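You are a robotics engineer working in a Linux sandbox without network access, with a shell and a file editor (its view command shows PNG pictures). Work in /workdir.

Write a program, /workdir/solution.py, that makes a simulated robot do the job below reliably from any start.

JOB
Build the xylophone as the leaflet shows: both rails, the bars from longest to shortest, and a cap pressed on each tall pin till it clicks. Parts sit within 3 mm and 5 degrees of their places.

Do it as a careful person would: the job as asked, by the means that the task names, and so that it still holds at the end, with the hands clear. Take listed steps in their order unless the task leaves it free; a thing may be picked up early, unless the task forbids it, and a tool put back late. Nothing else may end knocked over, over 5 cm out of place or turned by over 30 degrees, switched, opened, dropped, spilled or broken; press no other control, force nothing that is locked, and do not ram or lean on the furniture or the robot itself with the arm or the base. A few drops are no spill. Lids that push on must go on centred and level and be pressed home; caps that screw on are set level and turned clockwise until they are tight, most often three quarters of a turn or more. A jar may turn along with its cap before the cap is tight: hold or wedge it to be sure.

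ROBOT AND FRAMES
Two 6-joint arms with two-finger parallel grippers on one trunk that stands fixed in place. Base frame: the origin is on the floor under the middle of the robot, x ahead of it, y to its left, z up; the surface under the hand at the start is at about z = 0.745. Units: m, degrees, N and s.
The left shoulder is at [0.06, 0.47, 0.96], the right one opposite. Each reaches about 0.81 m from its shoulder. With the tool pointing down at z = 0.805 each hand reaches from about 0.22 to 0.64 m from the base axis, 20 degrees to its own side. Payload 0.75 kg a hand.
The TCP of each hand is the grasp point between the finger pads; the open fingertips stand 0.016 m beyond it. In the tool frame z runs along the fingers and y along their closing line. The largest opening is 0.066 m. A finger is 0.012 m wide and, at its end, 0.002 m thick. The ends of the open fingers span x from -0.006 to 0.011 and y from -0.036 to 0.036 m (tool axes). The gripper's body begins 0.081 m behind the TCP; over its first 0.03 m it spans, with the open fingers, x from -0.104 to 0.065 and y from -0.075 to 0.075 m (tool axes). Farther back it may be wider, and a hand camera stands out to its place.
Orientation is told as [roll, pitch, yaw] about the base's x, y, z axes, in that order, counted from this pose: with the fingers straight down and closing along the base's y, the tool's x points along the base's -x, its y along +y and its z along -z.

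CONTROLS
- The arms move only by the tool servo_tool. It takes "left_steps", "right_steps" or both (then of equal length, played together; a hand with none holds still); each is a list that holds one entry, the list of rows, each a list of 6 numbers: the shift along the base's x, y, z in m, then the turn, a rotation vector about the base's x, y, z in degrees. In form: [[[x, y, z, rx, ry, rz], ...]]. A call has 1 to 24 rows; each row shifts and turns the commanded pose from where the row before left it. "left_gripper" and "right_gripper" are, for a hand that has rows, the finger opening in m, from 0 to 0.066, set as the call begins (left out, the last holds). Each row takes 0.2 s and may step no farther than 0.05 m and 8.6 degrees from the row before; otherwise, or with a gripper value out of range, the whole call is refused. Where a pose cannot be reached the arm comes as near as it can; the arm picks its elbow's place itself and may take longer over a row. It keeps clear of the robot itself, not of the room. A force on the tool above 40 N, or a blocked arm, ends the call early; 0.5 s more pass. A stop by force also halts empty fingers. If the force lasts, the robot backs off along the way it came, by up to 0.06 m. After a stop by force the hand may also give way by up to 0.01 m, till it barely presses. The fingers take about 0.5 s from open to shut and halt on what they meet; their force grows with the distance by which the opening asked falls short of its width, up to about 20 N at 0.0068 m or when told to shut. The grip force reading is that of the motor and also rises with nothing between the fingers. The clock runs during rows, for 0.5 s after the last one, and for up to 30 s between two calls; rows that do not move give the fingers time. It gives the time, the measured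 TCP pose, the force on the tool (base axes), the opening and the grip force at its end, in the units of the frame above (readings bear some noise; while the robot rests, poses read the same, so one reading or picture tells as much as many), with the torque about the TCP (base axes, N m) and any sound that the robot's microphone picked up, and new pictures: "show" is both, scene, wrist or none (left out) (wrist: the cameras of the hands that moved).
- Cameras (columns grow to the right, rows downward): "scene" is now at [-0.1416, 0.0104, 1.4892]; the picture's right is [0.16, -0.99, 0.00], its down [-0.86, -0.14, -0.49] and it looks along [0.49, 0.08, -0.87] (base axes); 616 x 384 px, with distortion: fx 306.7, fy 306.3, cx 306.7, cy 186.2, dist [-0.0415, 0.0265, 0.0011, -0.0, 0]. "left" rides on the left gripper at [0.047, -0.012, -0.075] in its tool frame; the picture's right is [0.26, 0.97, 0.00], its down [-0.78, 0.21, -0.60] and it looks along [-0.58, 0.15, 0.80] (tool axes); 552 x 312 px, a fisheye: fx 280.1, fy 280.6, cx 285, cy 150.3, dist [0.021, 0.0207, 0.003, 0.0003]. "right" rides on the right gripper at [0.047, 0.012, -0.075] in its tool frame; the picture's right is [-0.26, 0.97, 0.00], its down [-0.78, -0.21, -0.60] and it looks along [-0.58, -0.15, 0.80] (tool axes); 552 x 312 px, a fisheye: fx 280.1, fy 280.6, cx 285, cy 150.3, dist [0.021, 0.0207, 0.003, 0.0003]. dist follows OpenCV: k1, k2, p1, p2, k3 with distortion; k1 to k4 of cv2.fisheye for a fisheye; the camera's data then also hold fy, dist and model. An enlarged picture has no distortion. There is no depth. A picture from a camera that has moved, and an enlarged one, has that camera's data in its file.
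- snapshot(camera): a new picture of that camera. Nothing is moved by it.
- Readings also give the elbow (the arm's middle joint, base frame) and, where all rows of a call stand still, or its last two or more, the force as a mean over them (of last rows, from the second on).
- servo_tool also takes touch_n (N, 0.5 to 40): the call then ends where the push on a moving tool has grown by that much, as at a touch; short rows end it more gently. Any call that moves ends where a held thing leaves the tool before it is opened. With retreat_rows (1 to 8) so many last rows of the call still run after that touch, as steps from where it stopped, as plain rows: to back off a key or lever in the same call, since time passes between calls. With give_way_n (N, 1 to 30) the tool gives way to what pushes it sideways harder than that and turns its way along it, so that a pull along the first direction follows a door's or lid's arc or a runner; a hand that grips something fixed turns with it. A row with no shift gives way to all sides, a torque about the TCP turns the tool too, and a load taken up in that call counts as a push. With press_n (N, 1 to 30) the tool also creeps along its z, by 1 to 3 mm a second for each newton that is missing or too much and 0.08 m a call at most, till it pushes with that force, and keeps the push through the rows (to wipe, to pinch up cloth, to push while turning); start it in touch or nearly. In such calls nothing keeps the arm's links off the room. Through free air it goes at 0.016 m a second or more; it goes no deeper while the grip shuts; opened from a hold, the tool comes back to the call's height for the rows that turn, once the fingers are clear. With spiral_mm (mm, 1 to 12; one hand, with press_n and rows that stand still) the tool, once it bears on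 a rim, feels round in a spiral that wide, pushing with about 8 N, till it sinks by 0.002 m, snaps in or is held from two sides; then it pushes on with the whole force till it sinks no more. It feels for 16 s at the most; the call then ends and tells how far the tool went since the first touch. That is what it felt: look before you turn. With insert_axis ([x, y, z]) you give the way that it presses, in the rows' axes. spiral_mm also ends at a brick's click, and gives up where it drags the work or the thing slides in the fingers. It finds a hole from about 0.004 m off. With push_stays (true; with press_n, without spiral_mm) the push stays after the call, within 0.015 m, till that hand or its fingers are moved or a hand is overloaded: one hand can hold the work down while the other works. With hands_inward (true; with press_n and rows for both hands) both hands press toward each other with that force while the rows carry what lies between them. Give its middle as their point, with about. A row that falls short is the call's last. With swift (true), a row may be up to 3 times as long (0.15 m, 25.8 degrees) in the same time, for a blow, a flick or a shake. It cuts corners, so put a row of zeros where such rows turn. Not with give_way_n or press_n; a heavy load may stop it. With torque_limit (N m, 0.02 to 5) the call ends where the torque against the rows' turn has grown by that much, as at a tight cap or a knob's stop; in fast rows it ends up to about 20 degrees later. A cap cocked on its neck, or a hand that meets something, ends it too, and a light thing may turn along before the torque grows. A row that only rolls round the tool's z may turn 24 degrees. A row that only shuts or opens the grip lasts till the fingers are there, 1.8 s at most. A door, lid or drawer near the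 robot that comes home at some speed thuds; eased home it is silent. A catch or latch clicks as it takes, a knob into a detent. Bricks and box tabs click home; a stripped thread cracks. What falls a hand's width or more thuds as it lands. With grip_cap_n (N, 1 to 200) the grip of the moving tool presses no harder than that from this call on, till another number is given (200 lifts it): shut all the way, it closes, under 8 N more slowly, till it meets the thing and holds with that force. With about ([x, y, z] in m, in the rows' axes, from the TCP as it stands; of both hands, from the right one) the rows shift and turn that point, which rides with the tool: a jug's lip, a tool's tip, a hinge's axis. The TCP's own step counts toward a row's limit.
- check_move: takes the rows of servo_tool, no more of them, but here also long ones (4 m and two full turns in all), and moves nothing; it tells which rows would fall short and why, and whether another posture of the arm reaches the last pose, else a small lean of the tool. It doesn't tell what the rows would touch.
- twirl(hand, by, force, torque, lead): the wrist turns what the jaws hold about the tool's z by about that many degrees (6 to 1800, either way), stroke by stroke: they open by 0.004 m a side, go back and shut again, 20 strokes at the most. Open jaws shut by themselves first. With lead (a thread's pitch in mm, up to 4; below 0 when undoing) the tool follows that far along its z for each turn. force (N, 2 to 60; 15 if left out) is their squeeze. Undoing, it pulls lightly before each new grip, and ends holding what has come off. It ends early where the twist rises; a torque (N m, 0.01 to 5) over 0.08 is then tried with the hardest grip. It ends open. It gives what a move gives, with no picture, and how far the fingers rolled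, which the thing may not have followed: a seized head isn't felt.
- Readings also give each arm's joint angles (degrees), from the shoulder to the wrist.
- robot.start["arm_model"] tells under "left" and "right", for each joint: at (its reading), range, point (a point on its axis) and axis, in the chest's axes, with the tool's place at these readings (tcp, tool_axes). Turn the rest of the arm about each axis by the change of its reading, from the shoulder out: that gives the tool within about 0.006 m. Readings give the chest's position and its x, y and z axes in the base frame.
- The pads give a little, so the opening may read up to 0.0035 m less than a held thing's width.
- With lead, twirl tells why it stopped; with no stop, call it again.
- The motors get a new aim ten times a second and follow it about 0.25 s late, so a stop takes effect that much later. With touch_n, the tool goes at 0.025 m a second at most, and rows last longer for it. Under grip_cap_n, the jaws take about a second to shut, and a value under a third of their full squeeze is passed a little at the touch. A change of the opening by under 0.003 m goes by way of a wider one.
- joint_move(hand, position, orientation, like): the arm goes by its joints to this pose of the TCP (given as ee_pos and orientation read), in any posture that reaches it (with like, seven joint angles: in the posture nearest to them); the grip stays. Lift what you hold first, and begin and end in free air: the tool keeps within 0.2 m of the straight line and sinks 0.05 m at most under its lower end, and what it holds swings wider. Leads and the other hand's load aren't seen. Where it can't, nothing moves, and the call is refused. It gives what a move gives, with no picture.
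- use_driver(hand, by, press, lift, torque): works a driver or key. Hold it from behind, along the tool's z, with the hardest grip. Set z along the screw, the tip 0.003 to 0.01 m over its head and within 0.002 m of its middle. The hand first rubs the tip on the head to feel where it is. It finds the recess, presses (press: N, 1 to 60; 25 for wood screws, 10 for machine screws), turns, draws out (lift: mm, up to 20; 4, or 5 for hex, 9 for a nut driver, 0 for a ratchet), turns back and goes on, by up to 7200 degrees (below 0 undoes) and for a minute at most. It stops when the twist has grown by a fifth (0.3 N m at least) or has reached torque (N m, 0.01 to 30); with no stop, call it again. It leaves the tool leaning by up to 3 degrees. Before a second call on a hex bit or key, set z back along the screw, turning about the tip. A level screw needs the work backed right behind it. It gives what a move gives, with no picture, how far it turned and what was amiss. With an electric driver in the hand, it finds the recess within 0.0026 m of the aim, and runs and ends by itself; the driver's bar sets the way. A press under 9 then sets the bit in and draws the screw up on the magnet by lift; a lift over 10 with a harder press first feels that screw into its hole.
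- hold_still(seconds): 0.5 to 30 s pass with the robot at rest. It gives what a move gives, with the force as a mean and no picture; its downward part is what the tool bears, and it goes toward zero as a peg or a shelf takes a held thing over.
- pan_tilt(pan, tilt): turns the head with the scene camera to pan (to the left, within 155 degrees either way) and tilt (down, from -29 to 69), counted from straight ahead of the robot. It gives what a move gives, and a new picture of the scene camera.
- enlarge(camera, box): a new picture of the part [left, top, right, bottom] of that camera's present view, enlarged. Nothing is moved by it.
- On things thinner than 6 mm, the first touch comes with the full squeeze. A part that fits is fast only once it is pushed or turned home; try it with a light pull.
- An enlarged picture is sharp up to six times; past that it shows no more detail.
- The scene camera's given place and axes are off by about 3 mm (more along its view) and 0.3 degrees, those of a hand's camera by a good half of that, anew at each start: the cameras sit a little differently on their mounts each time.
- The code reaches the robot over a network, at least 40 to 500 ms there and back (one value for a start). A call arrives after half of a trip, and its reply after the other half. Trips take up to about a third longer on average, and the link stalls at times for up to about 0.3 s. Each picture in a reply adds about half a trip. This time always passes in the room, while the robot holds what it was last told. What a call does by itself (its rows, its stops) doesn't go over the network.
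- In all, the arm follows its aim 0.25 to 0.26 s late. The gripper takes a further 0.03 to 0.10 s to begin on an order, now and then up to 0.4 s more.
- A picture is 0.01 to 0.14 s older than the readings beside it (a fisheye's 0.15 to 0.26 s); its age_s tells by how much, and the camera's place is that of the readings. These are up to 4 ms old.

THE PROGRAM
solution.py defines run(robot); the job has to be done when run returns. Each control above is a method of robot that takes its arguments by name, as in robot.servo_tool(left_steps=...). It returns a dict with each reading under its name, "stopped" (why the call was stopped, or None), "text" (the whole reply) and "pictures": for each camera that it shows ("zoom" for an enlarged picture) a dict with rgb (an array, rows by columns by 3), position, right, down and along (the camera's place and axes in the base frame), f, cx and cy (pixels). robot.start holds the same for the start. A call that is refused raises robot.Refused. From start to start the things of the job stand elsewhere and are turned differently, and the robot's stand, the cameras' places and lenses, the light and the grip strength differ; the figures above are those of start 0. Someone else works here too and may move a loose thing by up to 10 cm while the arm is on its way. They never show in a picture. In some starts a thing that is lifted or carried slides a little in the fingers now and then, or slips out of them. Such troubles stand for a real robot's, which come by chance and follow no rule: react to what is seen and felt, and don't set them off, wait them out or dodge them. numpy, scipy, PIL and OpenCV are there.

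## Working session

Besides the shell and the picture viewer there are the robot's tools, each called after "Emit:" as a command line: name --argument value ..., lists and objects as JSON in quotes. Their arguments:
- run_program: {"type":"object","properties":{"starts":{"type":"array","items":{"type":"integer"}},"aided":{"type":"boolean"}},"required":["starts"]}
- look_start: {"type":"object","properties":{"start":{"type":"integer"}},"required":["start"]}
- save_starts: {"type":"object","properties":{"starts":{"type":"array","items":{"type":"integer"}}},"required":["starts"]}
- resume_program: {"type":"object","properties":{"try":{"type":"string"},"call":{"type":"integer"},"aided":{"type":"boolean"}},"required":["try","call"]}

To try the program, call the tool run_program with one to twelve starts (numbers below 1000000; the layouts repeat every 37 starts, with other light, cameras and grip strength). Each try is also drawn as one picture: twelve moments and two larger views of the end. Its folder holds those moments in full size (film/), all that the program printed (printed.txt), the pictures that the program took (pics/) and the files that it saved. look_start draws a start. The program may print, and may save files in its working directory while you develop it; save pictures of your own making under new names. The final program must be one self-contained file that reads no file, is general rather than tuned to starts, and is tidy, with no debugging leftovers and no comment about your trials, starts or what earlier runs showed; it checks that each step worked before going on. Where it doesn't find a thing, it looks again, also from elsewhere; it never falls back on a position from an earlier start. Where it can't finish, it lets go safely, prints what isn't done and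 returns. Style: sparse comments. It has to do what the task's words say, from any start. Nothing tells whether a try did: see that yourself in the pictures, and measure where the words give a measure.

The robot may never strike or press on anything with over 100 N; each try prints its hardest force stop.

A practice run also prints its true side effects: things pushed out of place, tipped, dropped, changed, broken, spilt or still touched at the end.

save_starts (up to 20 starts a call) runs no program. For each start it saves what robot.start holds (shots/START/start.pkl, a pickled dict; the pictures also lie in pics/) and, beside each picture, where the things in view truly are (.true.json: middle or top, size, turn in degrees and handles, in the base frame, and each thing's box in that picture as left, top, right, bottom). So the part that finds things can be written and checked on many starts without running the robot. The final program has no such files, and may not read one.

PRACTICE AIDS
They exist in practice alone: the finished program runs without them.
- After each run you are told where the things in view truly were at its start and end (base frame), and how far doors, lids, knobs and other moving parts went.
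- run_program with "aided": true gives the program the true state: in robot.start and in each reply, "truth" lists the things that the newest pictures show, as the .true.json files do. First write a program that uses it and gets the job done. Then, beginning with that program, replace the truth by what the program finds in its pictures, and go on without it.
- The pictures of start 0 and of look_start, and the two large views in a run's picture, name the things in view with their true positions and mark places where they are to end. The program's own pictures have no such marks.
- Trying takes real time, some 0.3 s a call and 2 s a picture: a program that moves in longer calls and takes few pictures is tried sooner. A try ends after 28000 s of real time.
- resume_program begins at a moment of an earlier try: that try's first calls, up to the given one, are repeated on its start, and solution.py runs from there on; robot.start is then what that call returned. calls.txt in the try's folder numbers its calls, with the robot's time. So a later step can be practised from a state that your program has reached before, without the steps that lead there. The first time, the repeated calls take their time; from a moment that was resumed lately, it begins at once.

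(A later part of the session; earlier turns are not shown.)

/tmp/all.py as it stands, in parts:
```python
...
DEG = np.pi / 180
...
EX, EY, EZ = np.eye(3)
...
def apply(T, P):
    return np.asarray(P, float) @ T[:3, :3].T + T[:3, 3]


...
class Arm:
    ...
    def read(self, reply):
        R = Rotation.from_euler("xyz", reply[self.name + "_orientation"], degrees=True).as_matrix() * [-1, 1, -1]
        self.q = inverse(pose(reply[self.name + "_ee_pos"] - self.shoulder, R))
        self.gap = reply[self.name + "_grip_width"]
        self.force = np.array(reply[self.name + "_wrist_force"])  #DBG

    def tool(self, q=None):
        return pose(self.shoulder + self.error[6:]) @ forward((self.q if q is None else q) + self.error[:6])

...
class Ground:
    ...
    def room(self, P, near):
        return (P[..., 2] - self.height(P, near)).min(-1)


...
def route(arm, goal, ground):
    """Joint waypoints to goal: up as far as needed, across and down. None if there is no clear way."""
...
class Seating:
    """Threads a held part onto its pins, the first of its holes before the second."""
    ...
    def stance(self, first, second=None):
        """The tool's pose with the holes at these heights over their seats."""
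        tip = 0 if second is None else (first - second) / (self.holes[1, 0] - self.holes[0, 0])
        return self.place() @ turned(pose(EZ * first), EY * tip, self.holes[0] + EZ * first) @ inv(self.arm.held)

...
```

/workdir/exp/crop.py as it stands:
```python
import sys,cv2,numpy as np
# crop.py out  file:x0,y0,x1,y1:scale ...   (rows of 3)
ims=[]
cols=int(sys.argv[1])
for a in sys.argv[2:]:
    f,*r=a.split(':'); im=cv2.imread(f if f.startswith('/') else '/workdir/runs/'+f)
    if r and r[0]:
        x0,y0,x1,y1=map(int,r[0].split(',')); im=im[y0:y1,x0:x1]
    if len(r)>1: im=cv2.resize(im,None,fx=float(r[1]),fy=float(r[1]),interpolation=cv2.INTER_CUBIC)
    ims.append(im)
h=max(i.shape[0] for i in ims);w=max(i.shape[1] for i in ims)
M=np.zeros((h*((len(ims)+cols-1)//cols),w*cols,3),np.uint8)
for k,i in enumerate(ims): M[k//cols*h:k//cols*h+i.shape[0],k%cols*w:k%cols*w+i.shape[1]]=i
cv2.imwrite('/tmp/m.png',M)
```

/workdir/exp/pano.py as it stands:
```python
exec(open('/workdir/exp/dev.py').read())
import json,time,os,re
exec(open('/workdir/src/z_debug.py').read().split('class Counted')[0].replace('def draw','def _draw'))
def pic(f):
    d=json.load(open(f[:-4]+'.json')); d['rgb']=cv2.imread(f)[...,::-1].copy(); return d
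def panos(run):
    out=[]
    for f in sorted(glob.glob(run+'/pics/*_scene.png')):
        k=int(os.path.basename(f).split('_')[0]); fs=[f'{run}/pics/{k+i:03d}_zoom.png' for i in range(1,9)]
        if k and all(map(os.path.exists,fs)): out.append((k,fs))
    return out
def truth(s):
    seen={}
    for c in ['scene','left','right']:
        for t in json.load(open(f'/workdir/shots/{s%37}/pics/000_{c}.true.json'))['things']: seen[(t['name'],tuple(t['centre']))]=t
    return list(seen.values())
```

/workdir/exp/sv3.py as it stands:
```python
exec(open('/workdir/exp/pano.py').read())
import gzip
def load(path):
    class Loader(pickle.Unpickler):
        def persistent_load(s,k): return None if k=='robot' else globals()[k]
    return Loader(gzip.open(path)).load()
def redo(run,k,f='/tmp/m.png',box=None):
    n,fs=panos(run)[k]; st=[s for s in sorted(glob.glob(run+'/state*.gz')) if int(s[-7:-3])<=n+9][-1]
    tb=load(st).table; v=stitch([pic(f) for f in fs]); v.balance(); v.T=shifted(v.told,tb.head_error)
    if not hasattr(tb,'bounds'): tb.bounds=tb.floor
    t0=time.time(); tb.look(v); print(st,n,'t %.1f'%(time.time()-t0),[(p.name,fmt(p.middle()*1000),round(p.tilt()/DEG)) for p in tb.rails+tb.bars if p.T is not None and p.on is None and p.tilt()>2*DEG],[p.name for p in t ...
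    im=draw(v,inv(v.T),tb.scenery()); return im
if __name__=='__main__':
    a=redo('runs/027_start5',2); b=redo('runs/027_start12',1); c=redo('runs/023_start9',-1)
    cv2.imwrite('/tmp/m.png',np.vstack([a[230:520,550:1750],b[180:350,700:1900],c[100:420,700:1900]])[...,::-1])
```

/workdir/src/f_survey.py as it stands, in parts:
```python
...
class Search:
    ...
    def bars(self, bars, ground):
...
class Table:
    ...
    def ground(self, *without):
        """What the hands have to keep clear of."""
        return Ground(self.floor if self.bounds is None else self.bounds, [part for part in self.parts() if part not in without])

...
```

```bash
cd /workdir; sed -n 591,640p runs/031_start8/log.txt | cut -c1-170; awk '/pic 50 base/{f=1} f&&n++<26' runs/031_start13/log.txt | cut -c1-170; ls runs/031_start13/film
```

```text
MOVE a cap left from 0.479,0.246,0.756 t0 to seat u-2 z10 l30 c0 gap26 call525 t765
travel left 7 [-1.8 -0.7 1.1 0.0 -0.4 0.1]
orient 0.60 147 [0.9 -1.2 0.6 -0.2 -0.1 -0.3] True
  cap [99.0] tilt 0.00 level 756.00 1.40
sight a cap 1.00 45 0.20 bla:1.00 [2.6 0.6 -0.3 0.0 0.0 0.0]
  pic 131 sight a cap
  at grip 2.12 [0.4 2.0 -0.8 -0.5 -0.1 0.1]
  gripped 12.80 [0.9 2.2 -1.1 -0.6 0.0 0.4]
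held 0.70 23 0.49 bla:0.70 [1.1 0.1 0.0 0.0 0.0 -0.0] gap 12.80
  pic 132 held
travel left 34 [-0.1 -0.4 -1.4 0.0 -0.0 0.2]
base 0.79 234 0.56 bra:0.54 gre:0.00 hol:0.57 map:0.38 red:0.90 wal:0.69 woo:0.38 [-3.1 -0.4 -2.4 0.1 0.0 0.0]
  pic 133 base
  misses [12.5 1.6 20.3]
held 0.88 29 0.50 bla:0.88 [-0.2 -0.1 0.0 -0.0 -0.0 -0.0] gap 12.80
  pin 0.25 4 0.75 [0.2 -0.4 0.0 0.0 0.0 -0.0]
  pic 134 pin
  hover 0.75 [0.7 0.0 11.6]
  hover 0.46 [0.4 -0.1 11.4]
  thread [-0.4 1.4 3.4]
   !!  snap []
  press 10 [-0.9 1.2 1.7] [-12.0 6.6 15.2]
check 0.94 46 bla:0.94 [0.9 0.9 5.6]
  pic 135 check
  base shift 4.25
MOVE a cap left from 0.489,0.136,0.809 t0 to seat u-2 z10 l30 c0 gap26 call553 t797
travel left 4 [-0.0 0.2 -0.3 -0.4 0.3 0.2]
orient 0.79 345 [-0.2 0.0 0.9 -0.3 -0.4 0.1] True
  cap [94.9 32.5 24.8 19.0] tilt 0.00 level 806.00 2.22
sight a cap 0.96 43 0.16 bla:0.96 [0.3 -0.6 -3.2 0.1 -0.1 0.0]
  pic 136 sight a cap
  at grip 2.57 [0.5 2.4 0.3 -0.5 0.2 -0.3]
  gripped 13.10 [0.9 1.4 -0.2 -0.4 0.0 -0.2]
held 0.60 21 0.33 bla:0.60 [0.7 -0.2 -0.0 -0.0 -0.0 -0.0] gap 13.10
  pic 137 held
travel left 6 [4.7 -2.6 7.8 -0.1 0.7 0.3]
  base others 0.07 0.23
base 0.25 74 0.56 bra:0.00 gre:0.00 hol:0.00 map:0.00 red:0.35 wal:0.00 woo:0.00 [-0.1 -10.4 0.5 -0.0 0.0 3.8]
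  pic 138 base
TROUBLE the base is not where it was
travel left 11 [-13.0 67.3 36.6 -6.2 -4.0 3.3]
   !! left hand): the force on the tool passed its limit at 44 N (th pop []
   !!  snap []
   !! (left hand): the force on the tool passed its limit at 40 N (t pop []
  put down [-13.2 66.2 58.9 4.2 -4.8 6.3]
travel left 22 [-0.0 1.1 -0.3 -0.0 -0.4 -0.2]
survey 5 loose; 7 caps []
  pic 139 survey
MOVE a cap left from 0.288,0.231,0.745 t0 to seat u-1 z10 l21 c1 gap26 call585 t834
travel left 20 [2.4 -1.6 -0.6 -0.1 0.0 0.1]
  pic 50 base
  misses [0.5 0.4 27.1 0.5 0.3 27.7]
  hover 0.63 [0.1 0.6 23.7 0.1 0.9 23.8]
  thread [0.6 -0.6 13.8 0.6 -0.5 14.2]
held 0.97 75 0.21 hol:0.92 red:0.98 [-0.0 -0.0 -0.1 0.1 0.0 0.0] gap 25.40
base 0.74 342 0.57 bra:0.83 gre:0.74 hol:0.69 map:0.32 red:0.77 wal:0.72 woo:1.00 [0.1 0.2 -0.3 -0.1 0.1 0.0]
  pic 51 base
  misses [0.5 -0.8 14.0 0.5 -0.7 14.5]
  sway 0.00 [1.2 -0.3 4.3 1.2 -0.3 5.5]
held 0.83 64 0.14 hol:0.00 red:0.98 [0.1 0.0 0.1 0.0 0.1 -0.0] gap 25.40
base 0.79 316 0.65 bra:0.81 gre:0.81 hol:1.00 map:0.31 red:0.88 wal:0.74 woo:1.00 [0.2 -0.0 -0.1 0.0 0.1 -0.0]
  pic 52 base
  misses [1.0 -0.2 4.5 1.0 -0.2 5.8]
held 0.91 71 0.29 hol:0.42 red:1.00 [0.3 0.0 0.3 0.0 0.2 -0.0] gap 25.40
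base 0.77 308 0.62 bra:0.71 gre:0.85 hol:0.62 map:0.28 red:0.92 wal:0.71 woo:1.00 [0.2 -0.0 0.3 -0.0 0.1 -0.0]
  pic 53 base
  misses [0.1 -0.3 1.3 0.1 -0.5 1.2]
base 0.73 379 0.52 bra:0.79 gre:0.76 hol:0.92 map:0.00 red:1.00 wal:0.74 woo:0.95 [-0.2 0.4 0.4 -0.0 0.1 0.1]
  pic 54 base
check 0.89 84 hol:0.67 red:0.97 [0.7 0.4 0.3 0.7 0.6 0.3]
  pic 55 check
  base shift 1.93
MOVE bar 3 left from 0.582,0.311,0.754 t1 to seat u-44 z12 l30 c2 gap38 call237 t446
travel left 35 [0.3 1.0 0.7 -0.1 0.0 0.1]
orient 0.66 133 [0.3 -0.5 -0.5 0.8 -0.2 -0.2] True
sight bar 3 0.99 89 0.23 hol:1.00 red:0.98 [-0.9 -0.3 1.3 -1.2 0.6 -0.0]
00_0s.png
01_53s.png
02_79s.png
03_111s.png
04_150s.png
05_186s.png
06_249s.png
07_302s.png
08_383s.png
09_479s.png
10_520s.png
11_537s.png
```

```bash
cd /workdir; python3 exp/crop.py 3 031_start13/d055.jpg 031_start13/d056.jpg 031_start13/d058.jpg 031_start8/d135.jpg 031_start8/d136.jpg 031_start8/d138.jpg; sed -n 236,250p runs/031_start13/calls.txt
```

```text
236 445.5 s servo_tool
237 445.6 s enlarge
238 451.3 s servo_tool
239 456.1 s servo_tool
240 460.8 s servo_tool
241 460.9 s enlarge
242 462.4 s servo_tool
243 463.2 s servo_tool
244 464.3 s servo_tool
245 465.1 s servo_tool
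246 465.9 s servo_tool
247 466.7 s servo_tool
248 468.1 s servo_tool
249 469.4 s servo_tool
250 469.5 s enlarge
```

View /tmp/m.png

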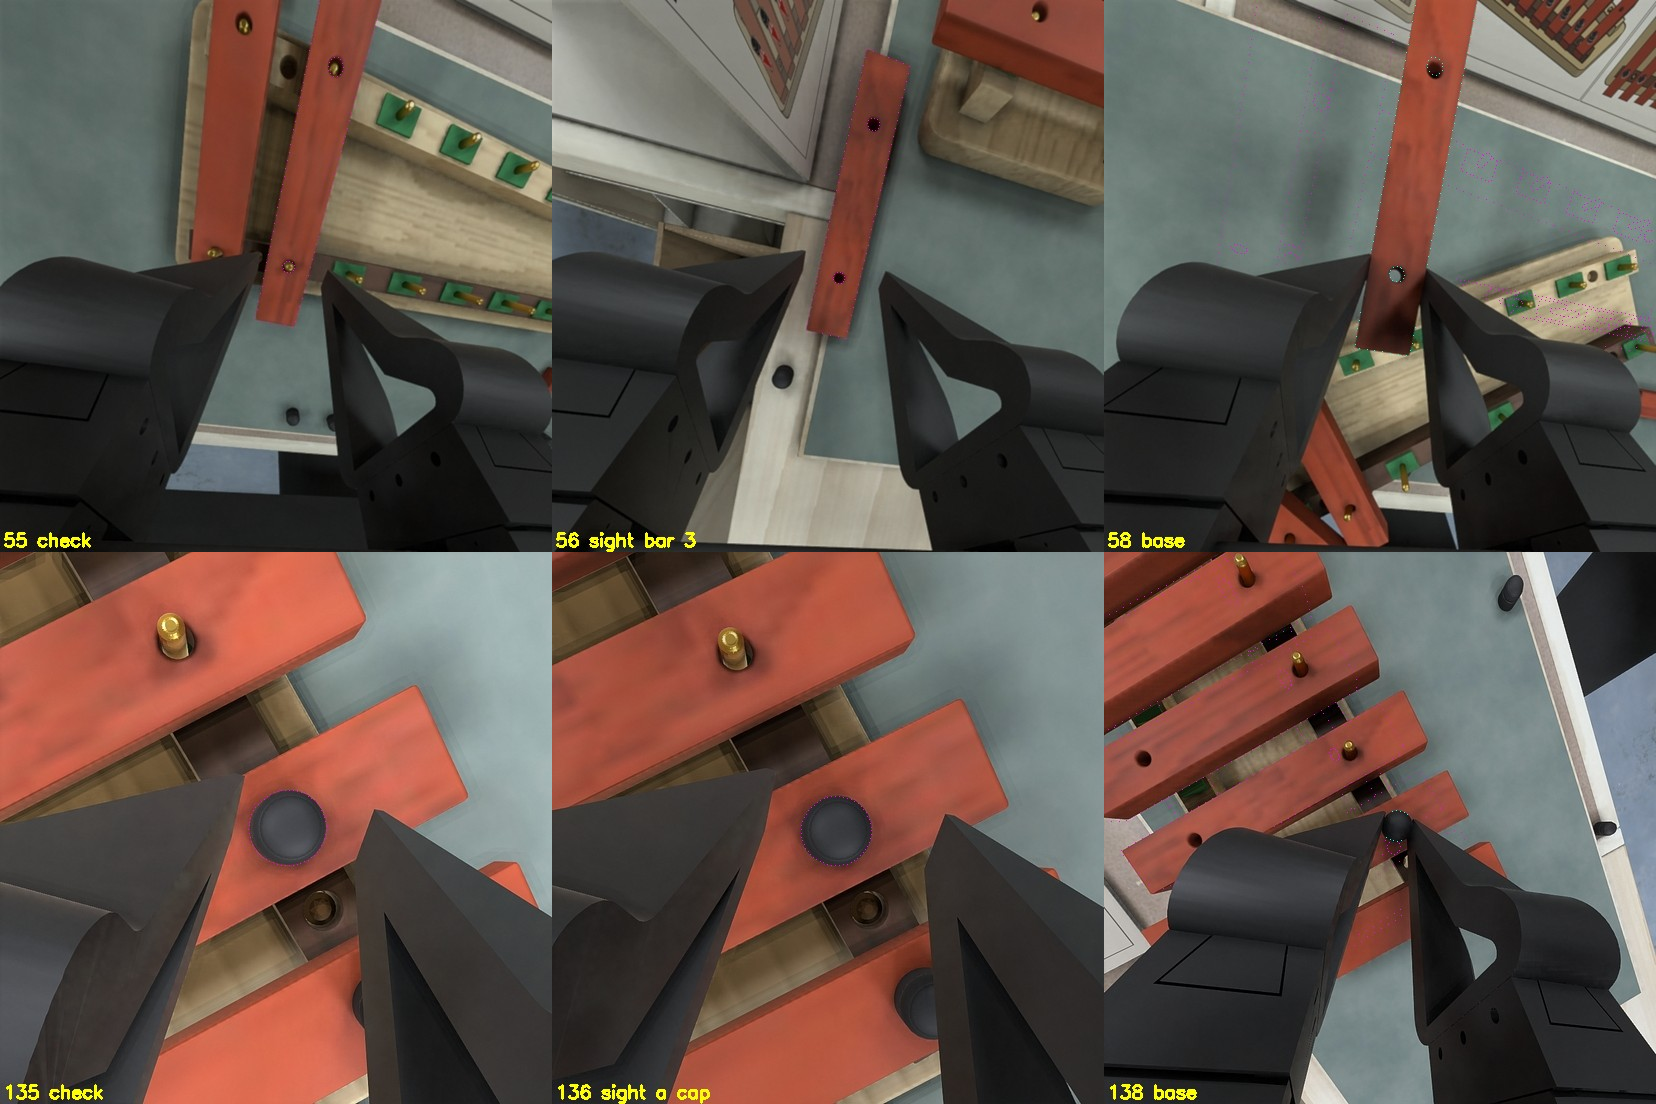

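```bash
cd /workdir; ls runs/031_start13/*.gz | tail -3; awk '/MOVE bar 3/{f=1} f' runs/031_start13/log.txt | head -16 | cut -c1-150; cat > /tmp/t.py <<'E'
exec(open('/workdir/exp/sv3.py').read().split("if __name__")[0])
job=load('runs/031_start13/state0250.gz'); tb=job.table; m=job.pending; arm=m.arm
s=Seating(tb,m); goal=s.stance(s.rises[0]+0.016); g=tb.ground(arm.part)
print(arm.q/DEG)
way=route(arm,goal,g)
for q in way:
    T=arm.tool(q)@arm.held; e=apply(T,np.outer([-1,1],EX)*0.08)
    print((q/DEG).round(0),e.ravel().round(3),round(g.room(apply(T,arm.part.points),0.004),3))
print(apply(tb.bars[0].T,np.outer([-1,1],EX)*0.088))
E
python3 /tmp/t.py; grep -E " (24[89]|25[0-4]) " runs/031_start13/lead.txt
```

```text
runs/031_start13/state0219.gz
runs/031_start13/state0237.gz
runs/031_start13/state0250.gz
MOVE bar 3 left from 0.582,0.311,0.754 t1 to seat u-44 z12 l30 c2 gap38 call237 t446
travel left 35 [0.3 1.0 0.7 -0.1 0.0 0.1]
orient 0.66 133 [0.3 -0.5 -0.5 0.8 -0.2 -0.2] True
sight bar 3 0.99 89 0.23 hol:1.00 red:0.98 [-0.9 -0.3 1.3 -1.2 0.6 -0.0]
  pic 56 sight bar 3
  at grip 0.26 [-0.1 0.2 0.3 0.1 -0.1 -0.0]
  gripped 25.60 [-0.5 0.7 -0.2 -0.0 -0.1 -0.0]
held 1.00 89 0.38 hol:1.00 red:1.00 [-0.1 -0.6 1.3 -0.6 0.5 0.1] gap 25.60
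  pic 57 held
travel left 45 [0.4 0.4 0.9 -0.1 0.2 0.2]
held 0.83 73 0.32 hol:0.38 red:1.00 [0.3 -0.0 -0.1 0.1 2.4 1.9] gap 25.60
  base others 0.01 0.02
base 0.01 3 0.40 bra:0.00 gre:0.00 hol:0.00 map:0.02 red:0.00 wal:0.01 woo:0.17 [-1.8 0.0 -0.2 0.0 0.0 -0.6]
  pic 58 base
TROUBLE the base is not where it was
travel left 29 [0.6 -7.0 10.9 -0.1 -0.2 -1.2]
[ -2.21  48.    72.38 -31.79  62.21 -78.45]
[ -2.  47.  72. -32.  63. -79.] [0.58 0.39 0.78 0.58 0.23 0.78] -0.028
[ -2.  46.  72. -31.  64. -80.] [0.58 0.39 0.8  0.58 0.23 0.79] -0.013
[ -2.  44.  72. -31.  66. -81.] [0.58 0.39 0.81 0.58 0.23 0.81] 0.001
[ -2.  43.  71. -30.  67. -82.] [0.58 0.39 0.82 0.58 0.23 0.82] 0.015
[ -3.  43.  72. -30.  69. -79.] [0.57 0.39 0.82 0.56 0.23 0.82] 0.016
[ -4.  42.  73. -29.  71. -74.] [0.56 0.37 0.83 0.53 0.22 0.82] 0.018
[ -6.  42.  74. -28.  74. -69.] [0.55 0.36 0.83 0.49 0.21 0.82] 0.018
[ -7.  41.  75. -27.  76. -64.] [0.54 0.36 0.83 0.47 0.21 0.83] 0.021
[ -8.  40.  75. -25.  78. -59.] [0.52 0.35 0.83 0.44 0.22 0.83] 0.016
[-10.  39.  76. -23.  80. -54.] [0.51 0.34 0.83 0.41 0.22 0.83] 0.017
[-11.  39.  77. -21.  82. -49.] [0.5  0.34 0.83 0.38 0.23 0.83] 0.025
[-12.  39.  78. -19.  84. -44.] [0.49 0.34 0.83 0.36 0.24 0.83] 0.057
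[-14.  38.  79. -17.  85. -39.] [0.48 0.33 0.83 0.34 0.26 0.83] 0.073
[-15.  38.  80. -15.  86. -34.] [0.47 0.33 0.83 0.32 0.27 0.83] 0.074
[-16.  37.  81. -12.  87. -29.] [0.46 0.33 0.83 0.31 0.29 0.83] 0.074
[-18.  37.  82. -10.  88. -24.] [0.46 0.33 0.83 0.3  0.31 0.83] 0.06
[-19.  36.  82.  -7.  88. -19.] [0.45 0.33 0.83 0.29 0.33 0.83] 0.06
[-20.  36.  83.  -4.  89. -14.] [0.45 0.33 0.83 0.29 0.34 0.83] 0.06
[-22.  35.  84.  -1.  89.  -9.] [0.44 0.33 0.83 0.28 0.36 0.83] 0.062
[-23.  35.  85.   2.  88.  -4.] [0.44 0.32 0.83 0.29 0.38 0.83] 0.062
[-24.  35.  86.   4.  88.   1.] [0.43 0.32 0.83 0.29 0.4  0.83] 0.062
[-26.  34.  87.   7.  87.   6.] [0.43 0.32 0.83 0.3  0.41 0.83] 0.062
[-27.  34.  87.  10.  86.  11.] [0.43 0.32 0.83 0.31 0.43 0.83] 0.062
[-28.  33.  88.  13.  85.  16.] [0.43 0.32 0.83 0.33 0.44 0.83] 0.074
[-30.  33.  89.  16.  84.  21.] [0.43 0.32 0.83 0.34 0.45 0.83] 0.074
[-31.  33.  90.  18.  82.  25.] [0.43 0.31 0.83 0.36 0.46 0.83] 0.074
[-32.  32.  90.  21.  80.  30.] [0.43 0.31 0.83 0.38 0.46 0.83] 0.074
[-33.  32.  91.  23.  78.  34.] [0.43 0.3  0.83 0.4  0.46 0.83] 0.074
[-35.  31.  92.  25.  76.  39.] [0.43 0.3  0.83 0.42 0.46 0.83] 0.074
[-36.  31.  93.  28.  74.  43.] [0.43 0.29 0.83 0.44 0.45 0.83] 0.074
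[-37.  30.  93.  30.  71.  47.] [0.43 0.28 0.83 0.46 0.44 0.83] 0.075
[-39.  30.  94.  32.  69.  52.] [0.43 0.27 0.83 0.48 0.43 0.83] 0.058
[-40.  30.  95.  33.  66.  56.] [0.43 0.26 0.83 0.5  0.41 0.83] 0.057
[-41.  29.  96.  35.  63.  60.] [0.43 0.25 0.83 0.52 0.39 0.83] 0.025
[-43.  29.  96.  37.  61.  64.] [0.43 0.24 0.83 0.53 0.37 0.83] 0.025
[-44.  28.  97.  38.  58.  69.] [0.43 0.23 0.83 0.55 0.34 0.83] 0.025
[-45.  28.  98.  39.  55.  73.] [0.43 0.22 0.83 0.56 0.32 0.83] 0.025
[-47.  28.  99.  40.  51.  77.] [0.43 0.21 0.83 0.56 0.29 0.83] 0.018
[-48.  27.  99.  41.  48.  82.] [0.42 0.19 0.83 0.57 0.26 0.83] 0.025
[-49.  27. 100.  41.  45.  86.] [0.41 0.18 0.83 0.57 0.23 0.83] 0.018
[-51.  26. 101.  41.  42.  91.] [0.41 0.17 0.83 0.57 0.19 0.83] 0.025
[-52.  26. 101.  41.  39.  96.] [0.4  0.15 0.83 0.56 0.16 0.83] 0.027
[-52.  26. 101.  41.  39.  96.] [0.4  0.15 0.83 0.56 0.16 0.83] 0.027
[-52.  26. 102.  41.  38.  97.] [0.4  0.15 0.83 0.56 0.15 0.83] 0.036
[-52.  26. 102.  41.  38.  97.] [0.4  0.15 0.83 0.56 0.15 0.83] 0.036
[[0.57 0.23 0.79]
 [0.39 0.23 0.79]]
drive left 248 0 0.18 -0.56 0.15 0.08 -0.09 0.25 -2.26 50.07 71.96 -32.49 60.40 -76.50 7.90 -0.60 0.30
drive left 249 0 0.14 -0.85 0.03 0.05 0.13 0.27 -2.21 48.00 72.38 -31.79 62.21 -78.45 8.40 -0.10 -5.90
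drive left 251 0 -0.40 -0.94 1.11 0.49 -0.79 0.11 -22.78 35.32 84.17 1.21 89.05 -3.70 12.60 -4.50 -4.20
drive left 252 0 -0.33 -0.52 0.06 -0.09 0.24 0.18 -49.14 26.73 100.31 41.42 44.76 86.24 7.60 -9.10 -4.40
drive left 253 0 -0.24 0.80 0.40 0.57 -0.40 -0.53 -52.16 26.03 101.59 40.82 38.17 97.21 -0.70 1.30 3.30
drive left 254 0 -0.21 0.63 0.43 0.09 -0.27 -0.26 -52.20 26.08 101.54 40.85 38.29 97.15 0.30 0.80 2.40
```

```bash
cd /workdir; for f in runs/0[12][0-9]_*/log.txt runs/03*/log.txt; do awk -v f=$f '/^MOVE/{m=$0} /slipped|left the tool|searched for the held/{print f, substr(m,1,60), "|", substr($0,1,50)}' $f; done | grep -v "!!" | cut -c1-170; echo; cat runs/02[3-9]_*/log.txt runs/031*/log.txt | awk '/^MOVE/{k=$2=="a"?"cap":$2=="bar"?"bar":"rail"} /gripped/{n[k]++} END{for(i in n)print i,n[i]}'; ls runs | grep -E "^0(2[3-9]|31)" | wc -l
```

```text
runs/017_start0/log.txt MOVE the walnut rail left from 0.365,-0.023,0.756 t0 to seat |   searched for the held part
runs/017_start5/log.txt MOVE the maple rail right from 0.417,-0.022,0.756 t1 to seat |   searched for the held part
runs/017_start5/log.txt MOVE the walnut rail left from 0.364,-0.022,0.756 t0 to seat |   searched for the held part
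runs/018_start0/log.txt MOVE a cap left from 0.358,0.181,0.756 t0 to seat u-1 z9 l30 |   searched for the held part
runs/019_start0/log.txt MOVE a cap left from 0.358,0.181,0.756 t0 to seat u-1 z9 l30 |   searched for the held part
runs/023_start9/log.txt MOVE the maple rail left from 0.422,0.025,0.756 t0 to seat u |   searched for the held part
runs/024_start9/log.txt MOVE the maple rail left from 0.421,0.025,0.756 t0 to seat u |   searched for the held part
runs/027_start19/log.txt MOVE a cap left from 0.386,-0.013,0.756 t0 to seat u-2 z10 l |   searched for the held part
runs/027_start19/log.txt MOVE a cap left from 0.386,-0.013,0.756 t0 to seat u-2 z10 l |   searched for the held part
runs/027_start19/log.txt MOVE a cap left from 0.391,0.277,0.756 t0 to seat u-2 z10 l3 |   searched for the held part
runs/027_start19/log.txt MOVE a cap left from 0.391,0.277,0.756 t0 to seat u-2 z10 l3 |   searched for the held part
runs/027_start19/log.txt MOVE a cap left from 0.425,-0.012,0.756 t0 to seat u-2 z10 l |   searched for the held part
runs/027_start19/log.txt MOVE a cap left from 0.426,-0.014,0.756 t0 to seat u-2 z10 l |   searched for the held part
runs/027_start5/log.txt MOVE bar 2 left from 0.480,0.274,0.756 t0 to seat u-47 z9 l3 | TROUBLE the part slipped out of the fingers
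runs/028_start0/log.txt MOVE bar 2 left from 0.481,0.273,0.756 t0 to seat u-47 z9 l3 | TROUBLE the part slipped out of the fingers
runs/031_start11/log.txt MOVE bar 5 right from 0.566,-0.153,0.801 t28 to 0.41,-0.02,1 |   searched for the held part
runs/031_start17/log.txt MOVE bar 1 left from 0.611,0.326,0.756 t0 to seat u-49 z9 l3 |   searched for the held part
runs/031_start17/log.txt MOVE bar 1 left from 0.611,0.326,0.756 t0 to seat u-49 z9 l3 | TROUBLE the part slipped out of the fingers
runs/031_start17/log.txt MOVE bar 5 right from 0.547,-0.302,0.756 t1 to seat u-40 z9  | TROUBLE the part slipped out of the fingers

cap 119
rail 65
bar 180
42
```

```bash
cd /workdir; grep -nE "MOVE|TROUBLE|DROP|!!.*force|base shift [0-9]{2}|no route|cut short" runs/031_start17/log.txt | cut -c1-130 | awk '{k=$0; sub(/^[0-9]+:/,"",k); if(k!=p)print; p=k}' | sed -n 1,100p
```

```text
5:MOVE a cap left from 0.678,0.123,0.745 t0 to 0.33,-0.02,-150 u-2 z9 l36 c5 gap26 call12 t12
22:MOVE a cap left from 0.681,0.119,0.752 t90 to 0.33,-0.02,-150 u-2 z9 l42 c7 gap19 call27 t84
32:DROP a cap 18 28 [444.2 67.2 812.1]
33:TROUBLE test drop
37:MOVE the maple rail right from 0.426,-0.017,0.756 t1 to seat u-91 z9 l30 c0 gap30 call55 t138
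84:MOVE the walnut rail right from 0.374,-0.017,0.756 t1 to seat u-91 z9 l30 c0 gap30 call91 t224
93:DROP the walnut rail 1 9 [372.5 -17.2 774.5]
94:TROUBLE test drop
98:MOVE the walnut rail left from 0.372,-0.018,0.756 t1 to seat u-91 z9 l30 c0 gap30 call116 t253
132:MOVE bar 1 left from 0.611,0.326,0.756 t0 to seat u-49 z9 l30 c0 gap38 call142 t296
143:TROUBLE the part slipped out of the fingers
147:MOVE bar 1 left from 0.610,0.327,0.756 t0 to seat u-49 z8 l10 c2 gap38 call166 t323
197:MOVE bar 2 left from 0.489,0.279,0.756 t0 to seat u-47 z9 l30 c0 gap38 call198 t378
238:MOVE bar 3 left from 0.305,0.389,0.755 t38 to seat u-56 z14 l38 c5 gap38 call228 t432
240:  cut short
249:TROUBLE the left arm does not get there
253:MOVE bar 3 left from 0.305,0.389,0.755 t38 to seat u-56 z14 l38 c7 gap38 call250 t474
255:  cut short
264:TROUBLE the left arm does not get there
268:MOVE bar 3 left from 0.305,0.389,0.755 t38 to seat u-69 z14 l38 c8 gap38 call271 t517
270:  cut short
279:TROUBLE the left arm does not get there
283:MOVE bar 3 left from 0.305,0.389,0.755 t38 to seat u-69 z14 l38 c10 gap38 call293 t561
285:  cut short
294:TROUBLE the left arm does not get there
298:MOVE bar 3 left from 0.305,0.389,0.755 t38 to seat u-44 z9 l38 c11 gap31 call315 t611
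300:  cut short
309:TROUBLE the left arm does not get there
313:MOVE bar 3 left from 0.305,0.389,0.755 t38 to 0.38,-0.02,75 u-22 z6 l90 c8 gap24 call335 t658
326:MOVE bar 3 left from 0.387,-0.017,0.756 t0 to seat u-44 z11 l25 c2 gap38 call354 t705
331:MOVE bar 3 left from 0.379,-0.018,0.756 t1 to seat u-44 z9 l30 c2 gap38 call357 t712
370:MOVE bar 4 left from 0.433,0.271,0.756 t0 to seat u-42 z9 l30 c0 gap38 call387 t755
414:MOVE bar 5 right from 0.547,-0.302,0.756 t1 to seat u-40 z9 l30 c0 gap38 call422 t816
426:TROUBLE the part slipped out of the fingers
431:MOVE bar 5 right from 0.505,-0.283,0.756 t0 to seat u-40 z9 l30 c0 gap38 call445 t849
437:TROUBLE bar 5 is not where it was
442:MOVE bar 5 right from 0.505,-0.283,0.756 t0 to seat u-40 z9 l30 c0 gap38 call460 t880
448:TROUBLE bar 5 is not where it was
453:MOVE bar 5 right from 0.505,-0.283,0.756 t0 to seat u-40 z9 l30 c3 gap38 call473 t907
459:TROUBLE bar 5 is not where it was
464:MOVE bar 5 right from 0.505,-0.283,0.756 t0 to seat u-40 z9 l30 c3 gap38 call488 t936
470:TROUBLE bar 5 is not where it was
475:MOVE bar 5 right from 0.505,-0.283,0.756 t0 to seat u10 z9 l30 c5 gap38 call501 t960
482:TROUBLE bar 5 is not where it was
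487:MOVE bar 5 right from 0.505,-0.283,0.756 t0 to seat u10 z9 l30 c5 gap38 call514 t984
493:MOVE bar 5 right from 0.494,-0.280,0.768 t8 to seat u-40 z8 l10 c4 gap38 call516 t1001
499:MOVE bar 5 right from 0.495,-0.279,0.768 t5 to seat u-40 z8 l10 c4 gap38 call518 t1005
562:MOVE bar 6 right from 0.433,-0.299,0.756 t0 to seat u-38 z9 l30 c0 gap38 call561 t1074
571:DROP bar 6 4 41 [386.5 -286.4 781.7]
572:TROUBLE test drop
576:MOVE bar 6 right from 0.386,-0.285,0.756 t0 to seat u-38 z9 l30 c0 gap38 call585 t1106
616:MOVE bar 7 right from 0.391,-0.430,0.752 t14 to seat u-36 z9 l30 c0 gap38 call608 t1157
625:DROP bar 7 21 28 [559.1 -262.3 819.1]
626:TROUBLE test drop
630:MOVE bar 7 right from 0.563,-0.260,0.756 t0 to seat u-27 z9 l18 c2 gap38 call634 t1195
667:MOVE bar 8 right from 0.487,-0.290,0.760 t1 to seat u34 z8 l10 c2 gap38 call661 t1270
711:MOVE a cap right from 0.521,-0.629,0.745 t0 to seat u-2 z10 l30 c0 gap26 call689 t1325
718:TROUBLE a cap is not where it was
722:MOVE a cap left from 0.487,0.408,0.745 t0 to seat u-2 z10 l30 c0 gap26 call703 t1345
753:MOVE a cap left from 0.337,0.244,0.756 t0 to seat u-2 z10 l30 c0 gap26 call731 t1394
763:DROP a cap 9 12 [507.2 90.1 840.4]
764:TROUBLE test drop
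768:MOVE a cap left from 0.300,0.130,0.745 t0 to 0.39,-0.02,-70 u-3 z10 l0 c7 gap26 call754 t1420
781:MOVE a cap right from 0.387,-0.017,0.756 t0 to seat u-2 z10 l30 c0 gap26 call775 t1466
813:MOVE a cap right from 0.460,-0.622,0.745 t0 to seat u-2 z10 l30 c0 gap26 call801 t1521
820:TROUBLE a cap is not where it was
824:MOVE a cap left from 0.425,0.068,0.806 t0 to seat u-2 z10 l30 c0 gap26 call815 t1539
830:MOVE a cap left from 0.454,0.075,0.806 t0 to 0.39,-0.02,-80 u-2 z10 l30 c0 gap30 call819 t1553
836:TROUBLE a cap is not where it was
840:MOVE a cap left from 0.425,0.069,0.806 t0 to seat u-2 z10 l30 c0 gap26 call833 t1581
846:TROUBLE a cap is not where it was
850:MOVE a cap right from 0.623,-0.268,0.756 t0 to seat u-2 z10 l30 c0 gap26 call848 t1609
860:DROP a cap 4 17 [605.1 -215.9 817.6]
861:TROUBLE test drop
865:MOVE a cap right from 0.602,-0.214,0.756 t0 to seat u-2 z10 l30 c0 gap26 call872 t1641
871:TROUBLE a cap is not where it was
875:MOVE a cap right from 0.532,-0.269,0.756 t0 to seat u-2 z10 l30 c0 gap26 call886 t1665
901:MOVE a cap right from 0.523,-0.406,0.756 t0 to seat u-2 z10 l30 c0 gap26 call915 t1717
927:MOVE a cap right from 0.352,-0.333,0.756 t0 to seat u-2 z10 l30 c0 gap26 call944 t1761
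957:MOVE a cap right from 0.316,-0.296,0.756 t0 to seat u-2 z10 l30 c0 gap26 call973 t1804
988:TROUBLE the next part is not found or not in reach
996:MOVE a cap left from 0.265,0.089,0.745 t0 to seat u-2 z10 l30 c0 gap26 call1015 t1875
1003:TROUBLE a cap is not where it was
1021:MOVE a cap left from 0.693,0.247,0.745 t0 to seat u-2 z10 l30 c2 gap26 call1044 t1952
1027:MOVE a cap left from 0.696,0.260,0.745 t0 to 0.39,-0.02,-20 u-2 z10 l30 c0 gap30 call1050 t1973
1034:TROUBLE a cap is not where it was
1052:MOVE a cap left from 0.265,0.213,0.745 t0 to seat u-2 z10 l30 c0 gap26 call1078 t2045
1059:TROUBLE a cap is not where it was
1072:MOVE a cap left from 0.267,-0.085,0.745 t0 to seat u-2 z10 l30 c0 gap26 call1102 t2104
1080:TROUBLE a cap is not where it was
1103:MOVE a cap right from 0.266,-0.209,0.745 t0 to seat u-2 z10 l30 c0 gap26 call1138 t2202
1110:TROUBLE a cap is not where it was
1128:MOVE a cap left from 0.691,0.242,0.745 t0 to 0.39,-0.02,-20 u-4 z10 l28 c5 gap26 call1168 t2279
1135:MOVE a cap left from 0.695,0.256,0.745 t0 to 0.39,-0.02,-20 u-2 z10 l30 c2 gap30 call1174 t2302
1141:TROUBLE a cap is not where it was
```

```bash
cd /workdir; sed -n '33,37p;94,98p;143,147p;238,242p' runs/031_start17/log.txt | cut -c1-170; sed -n '764,768p;824,836p' runs/031_start17/log.txt | cut -c1-150
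```

```text
TROUBLE test drop
travel left 24 [-1.3 1.4 -0.5 0.0 0.3 0.2]
survey 19 loose; 9 caps []
  pic 9 survey
MOVE the maple rail right from 0.426,-0.017,0.756 t1 to seat u-91 z9 l30 c0 gap30 call55 t138
TROUBLE test drop
travel right 20 [-1.6 0.3 1.2 -0.2 0.5 0.1]
survey 18 loose; 9 caps []
  pic 23 survey
MOVE the walnut rail left from 0.372,-0.018,0.756 t1 to seat u-91 z9 l30 c0 gap30 call116 t253
TROUBLE the part slipped out of the fingers
travel left 16 [-0.1 0.8 1.6 0.1 0.2 -0.4]
survey 17 loose; 9 caps []
  pic 34 survey
MOVE bar 1 left from 0.610,0.327,0.756 t0 to seat u-49 z8 l10 c2 gap38 call166 t323
MOVE bar 3 left from 0.305,0.389,0.755 t38 to seat u-56 z14 l38 c5 gap38 call228 t432
   !!  None ["rm can: row 19 (row 19: the arm would meet the robot's body; short by 0.011 m and 0.0 degrees)"]
  cut short
   !!  None ["rm can: row 15 (row 15: the arm would meet the robot's body; short by 0.004 m and 0.0 degrees)"]
  cut short
TROUBLE test drop
travel left 25 [-1.7 -0.5 -0.2 0.1 0.1 0.2]
survey 7 loose; 8 caps []
  pic 155 survey
MOVE a cap left from 0.300,0.130,0.745 t0 to 0.39,-0.02,-70 u-3 z10 l0 c7 gap26 call754 t1420
MOVE a cap left from 0.425,0.068,0.806 t0 to seat u-2 z10 l30 c0 gap26 call815 t1539
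travel left 22 [-0.4 0.4 0.2 -0.2 0.0 0.0]
orient 0.70 291 [0.9 1.2 1.1 0.7 0.3 -0.5] True
  cap [51.6 49.8 49.8 46.0] tilt 90.00 level 806.00 -0.88
sight a cap 0.57 13 0.59 bla:0.57 [-1.7 25.7 6.5 -57.2 69.5 -0.0]
  pic 167 sight a cap
MOVE a cap left from 0.454,0.075,0.806 t0 to 0.39,-0.02,-80 u-2 z10 l30 c0 gap30 call819 t1553
travel left 4 [0.2 -2.2 -0.2 0.2 -0.0 -0.0]
orient 0.69 279 [0.1 1.2 1.2 0.6 0.2 -0.6] True
  cap [38.3 36.1 36.0 35.9] tilt 90.00 level 806.00 -0.34
sight a cap 0.42 13 0.59 bla:0.42 [2.4 16.1 6.8 88.5 -16.5 0.0]
  pic 168 sight a cap
TROUBLE a cap is not where it was
```

```bash
cd /workdir; python3 exp/crop.py 2 031_start17/d009.jpg:850,130,1350,480:1.5 031_start17/d034.jpg:850,130,1350,480:1.5 031_start17/d155.jpg:850,130,1350,480:1.5 031_start17/d167.jpg
```

```text
(no output)
```

View /tmp/m.png

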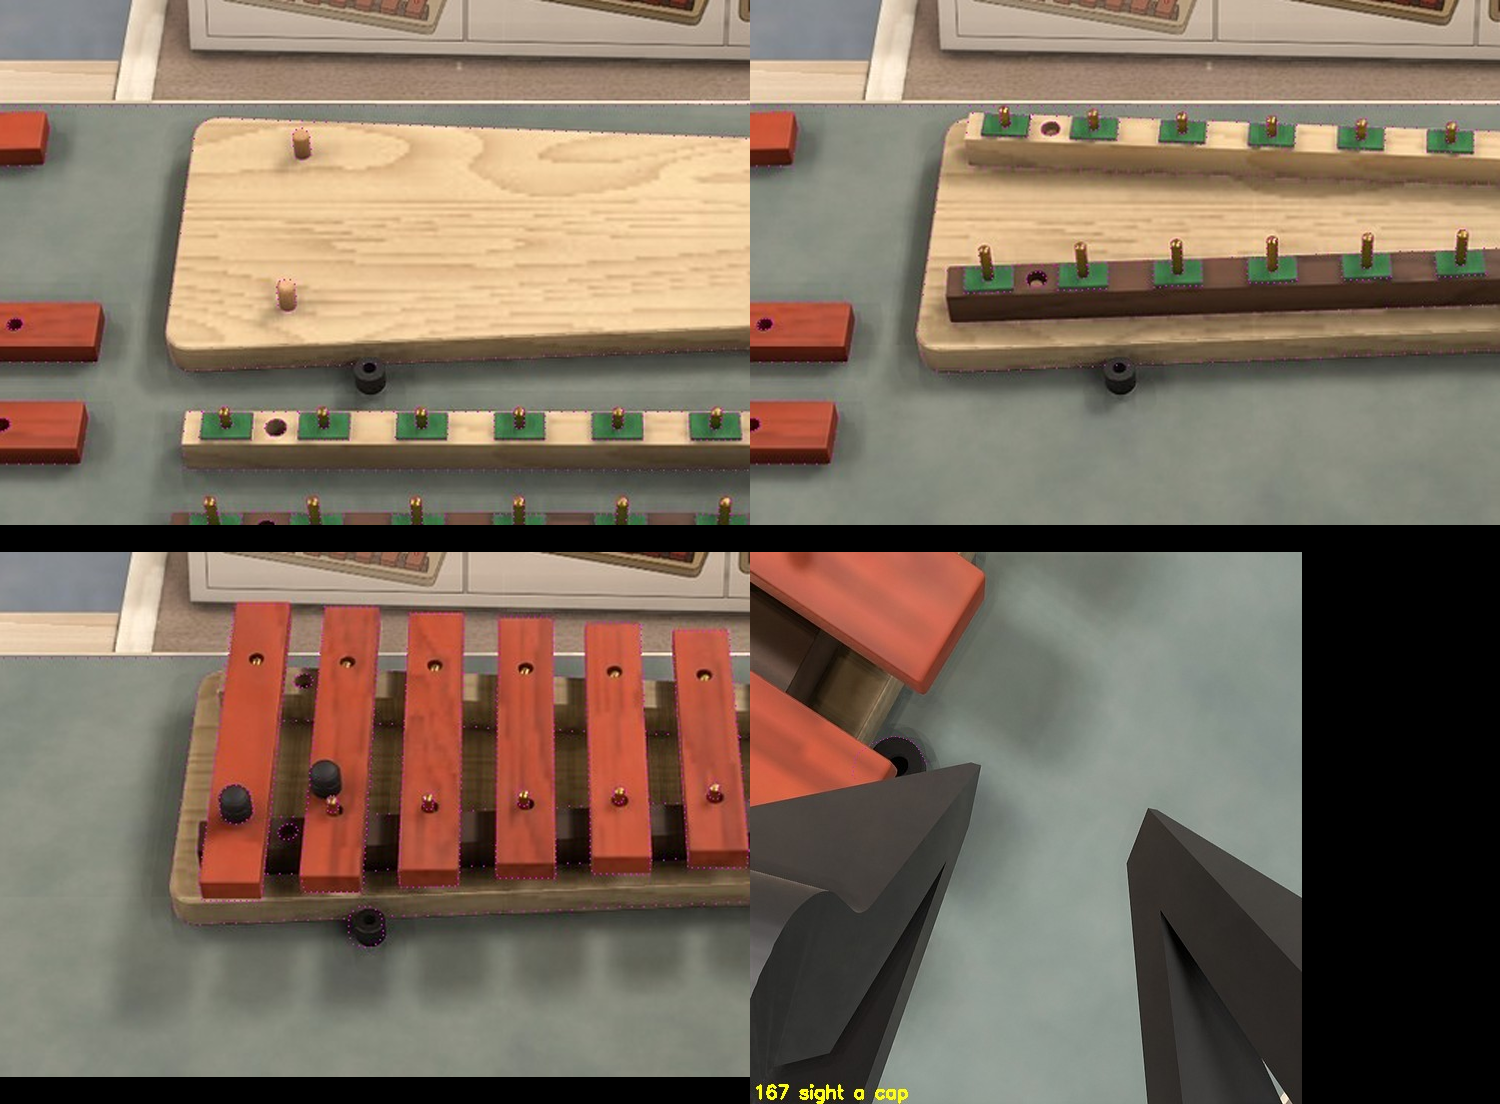

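```bash
cd /workdir; ls runs/031_start2/pics | grep png | tail -14 | tr '\n' ' '; tail -18 runs/031_start2/calls.txt | tr '\n' ';'; ls runs/031_start2/*.gz | tail -3; cat runs/031_start2/pics/$(ls runs/031_start2/pics | grep json | tail -12 | head -1) | tr -d ' \n' | cut -c1-500; cat exp/sv2.py
```

```text
319_zoom.png 320_zoom.png 321_zoom.png 324_zoom.png 328_scene.png 329_zoom.png 330_zoom.png 331_zoom.png 332_zoom.png 333_zoom.png 334_zoom.png 335_zoom.png 336_zoom.png 338_zoom.png 290 537.1 s servo_tool;291 537.2 s enlarge;292 539.9 s servo_tool;293 544.7 s servo_tool;294 546.3 s servo_tool;295 547.5 s pan_tilt;296 547.6 s enlarge;297 547.8 s enlarge;298 548.0 s enlarge;299 548.2 s enlarge;300 548.4 s enlarge;301 548.6 s enlarge;302 548.8 s enlarge;303 549.0 s enlarge;304 561.7 s servo_tool;305 561.8 s enlarge;306 564.8 s servo_tool;307 568.6 s servo_tool;runs/031_start2/state0275.gz
runs/031_start2/state0288.gz
runs/031_start2/state0303.gz
{"position":[-0.13,0.0,1.5022],"right":[0.0007,-1.0,0.0],"down":[-0.7656,-0.0006,-0.6433],"along":[0.6433,0.0005,-0.7656],"f":1362.3,"cx":-552.0,"cy":-5.3,"age_s":0.094}
exec(open('/workdir/exp/pano.py').read())
names=['longest','second','third','fourth','fifth','sixth','seventh','shortest']
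RUN={}
for r in sorted(glob.glob('/workdir/runs/02[2356]_*')):
    RUN.setdefault(int(r.split('start')[1]),r)
def view_of(s,k=0): return stitch([pic(f) for f in panos(RUN[s])[k][1]])
def test(s):
    v=view_of(s); t0=time.time(); tb=Table(); v.balance(); tb.first_look(v); t1=time.time(); v.T=shifted(v.told,tb.head_error); tb.look(v); t2=time.time()
    T=truth(s); o=[]; E=[]
    for p,n in zip([tb.base]+tb.rails+tb.bars,['base','maple','walnut']+names):
        if p.T is None: o.append(n+' MISSING'); continue
        t=[t for t in T if n in t['name']][0]; V=apply(p.T,p.points); c=(V.min(0)+V.max(0))/2
        e=(c-t['centre'])*1000; E.append((n,e,p.tilt()/DEG,t['tilt']))
    m=np.median([e for _,e,_,_ in E],0)*[1,1,0]
    for n,e,a,b in E:
        if np.abs(e-m).max()>2.5 or abs(a-b)>4: o.append('%s %s t%.0f/%d'%(n,fmt(e-m),a,b))
    print(s,'caps',len(tb.caps),'t %.1f %.1f'%(t1-t0,t2-t1),' | '.join(o),flush=True)
    return v,tb
if __name__=='__main__':
    for s in list(map(int,sys.argv[1:])) or sorted(RUN): test(s)
```

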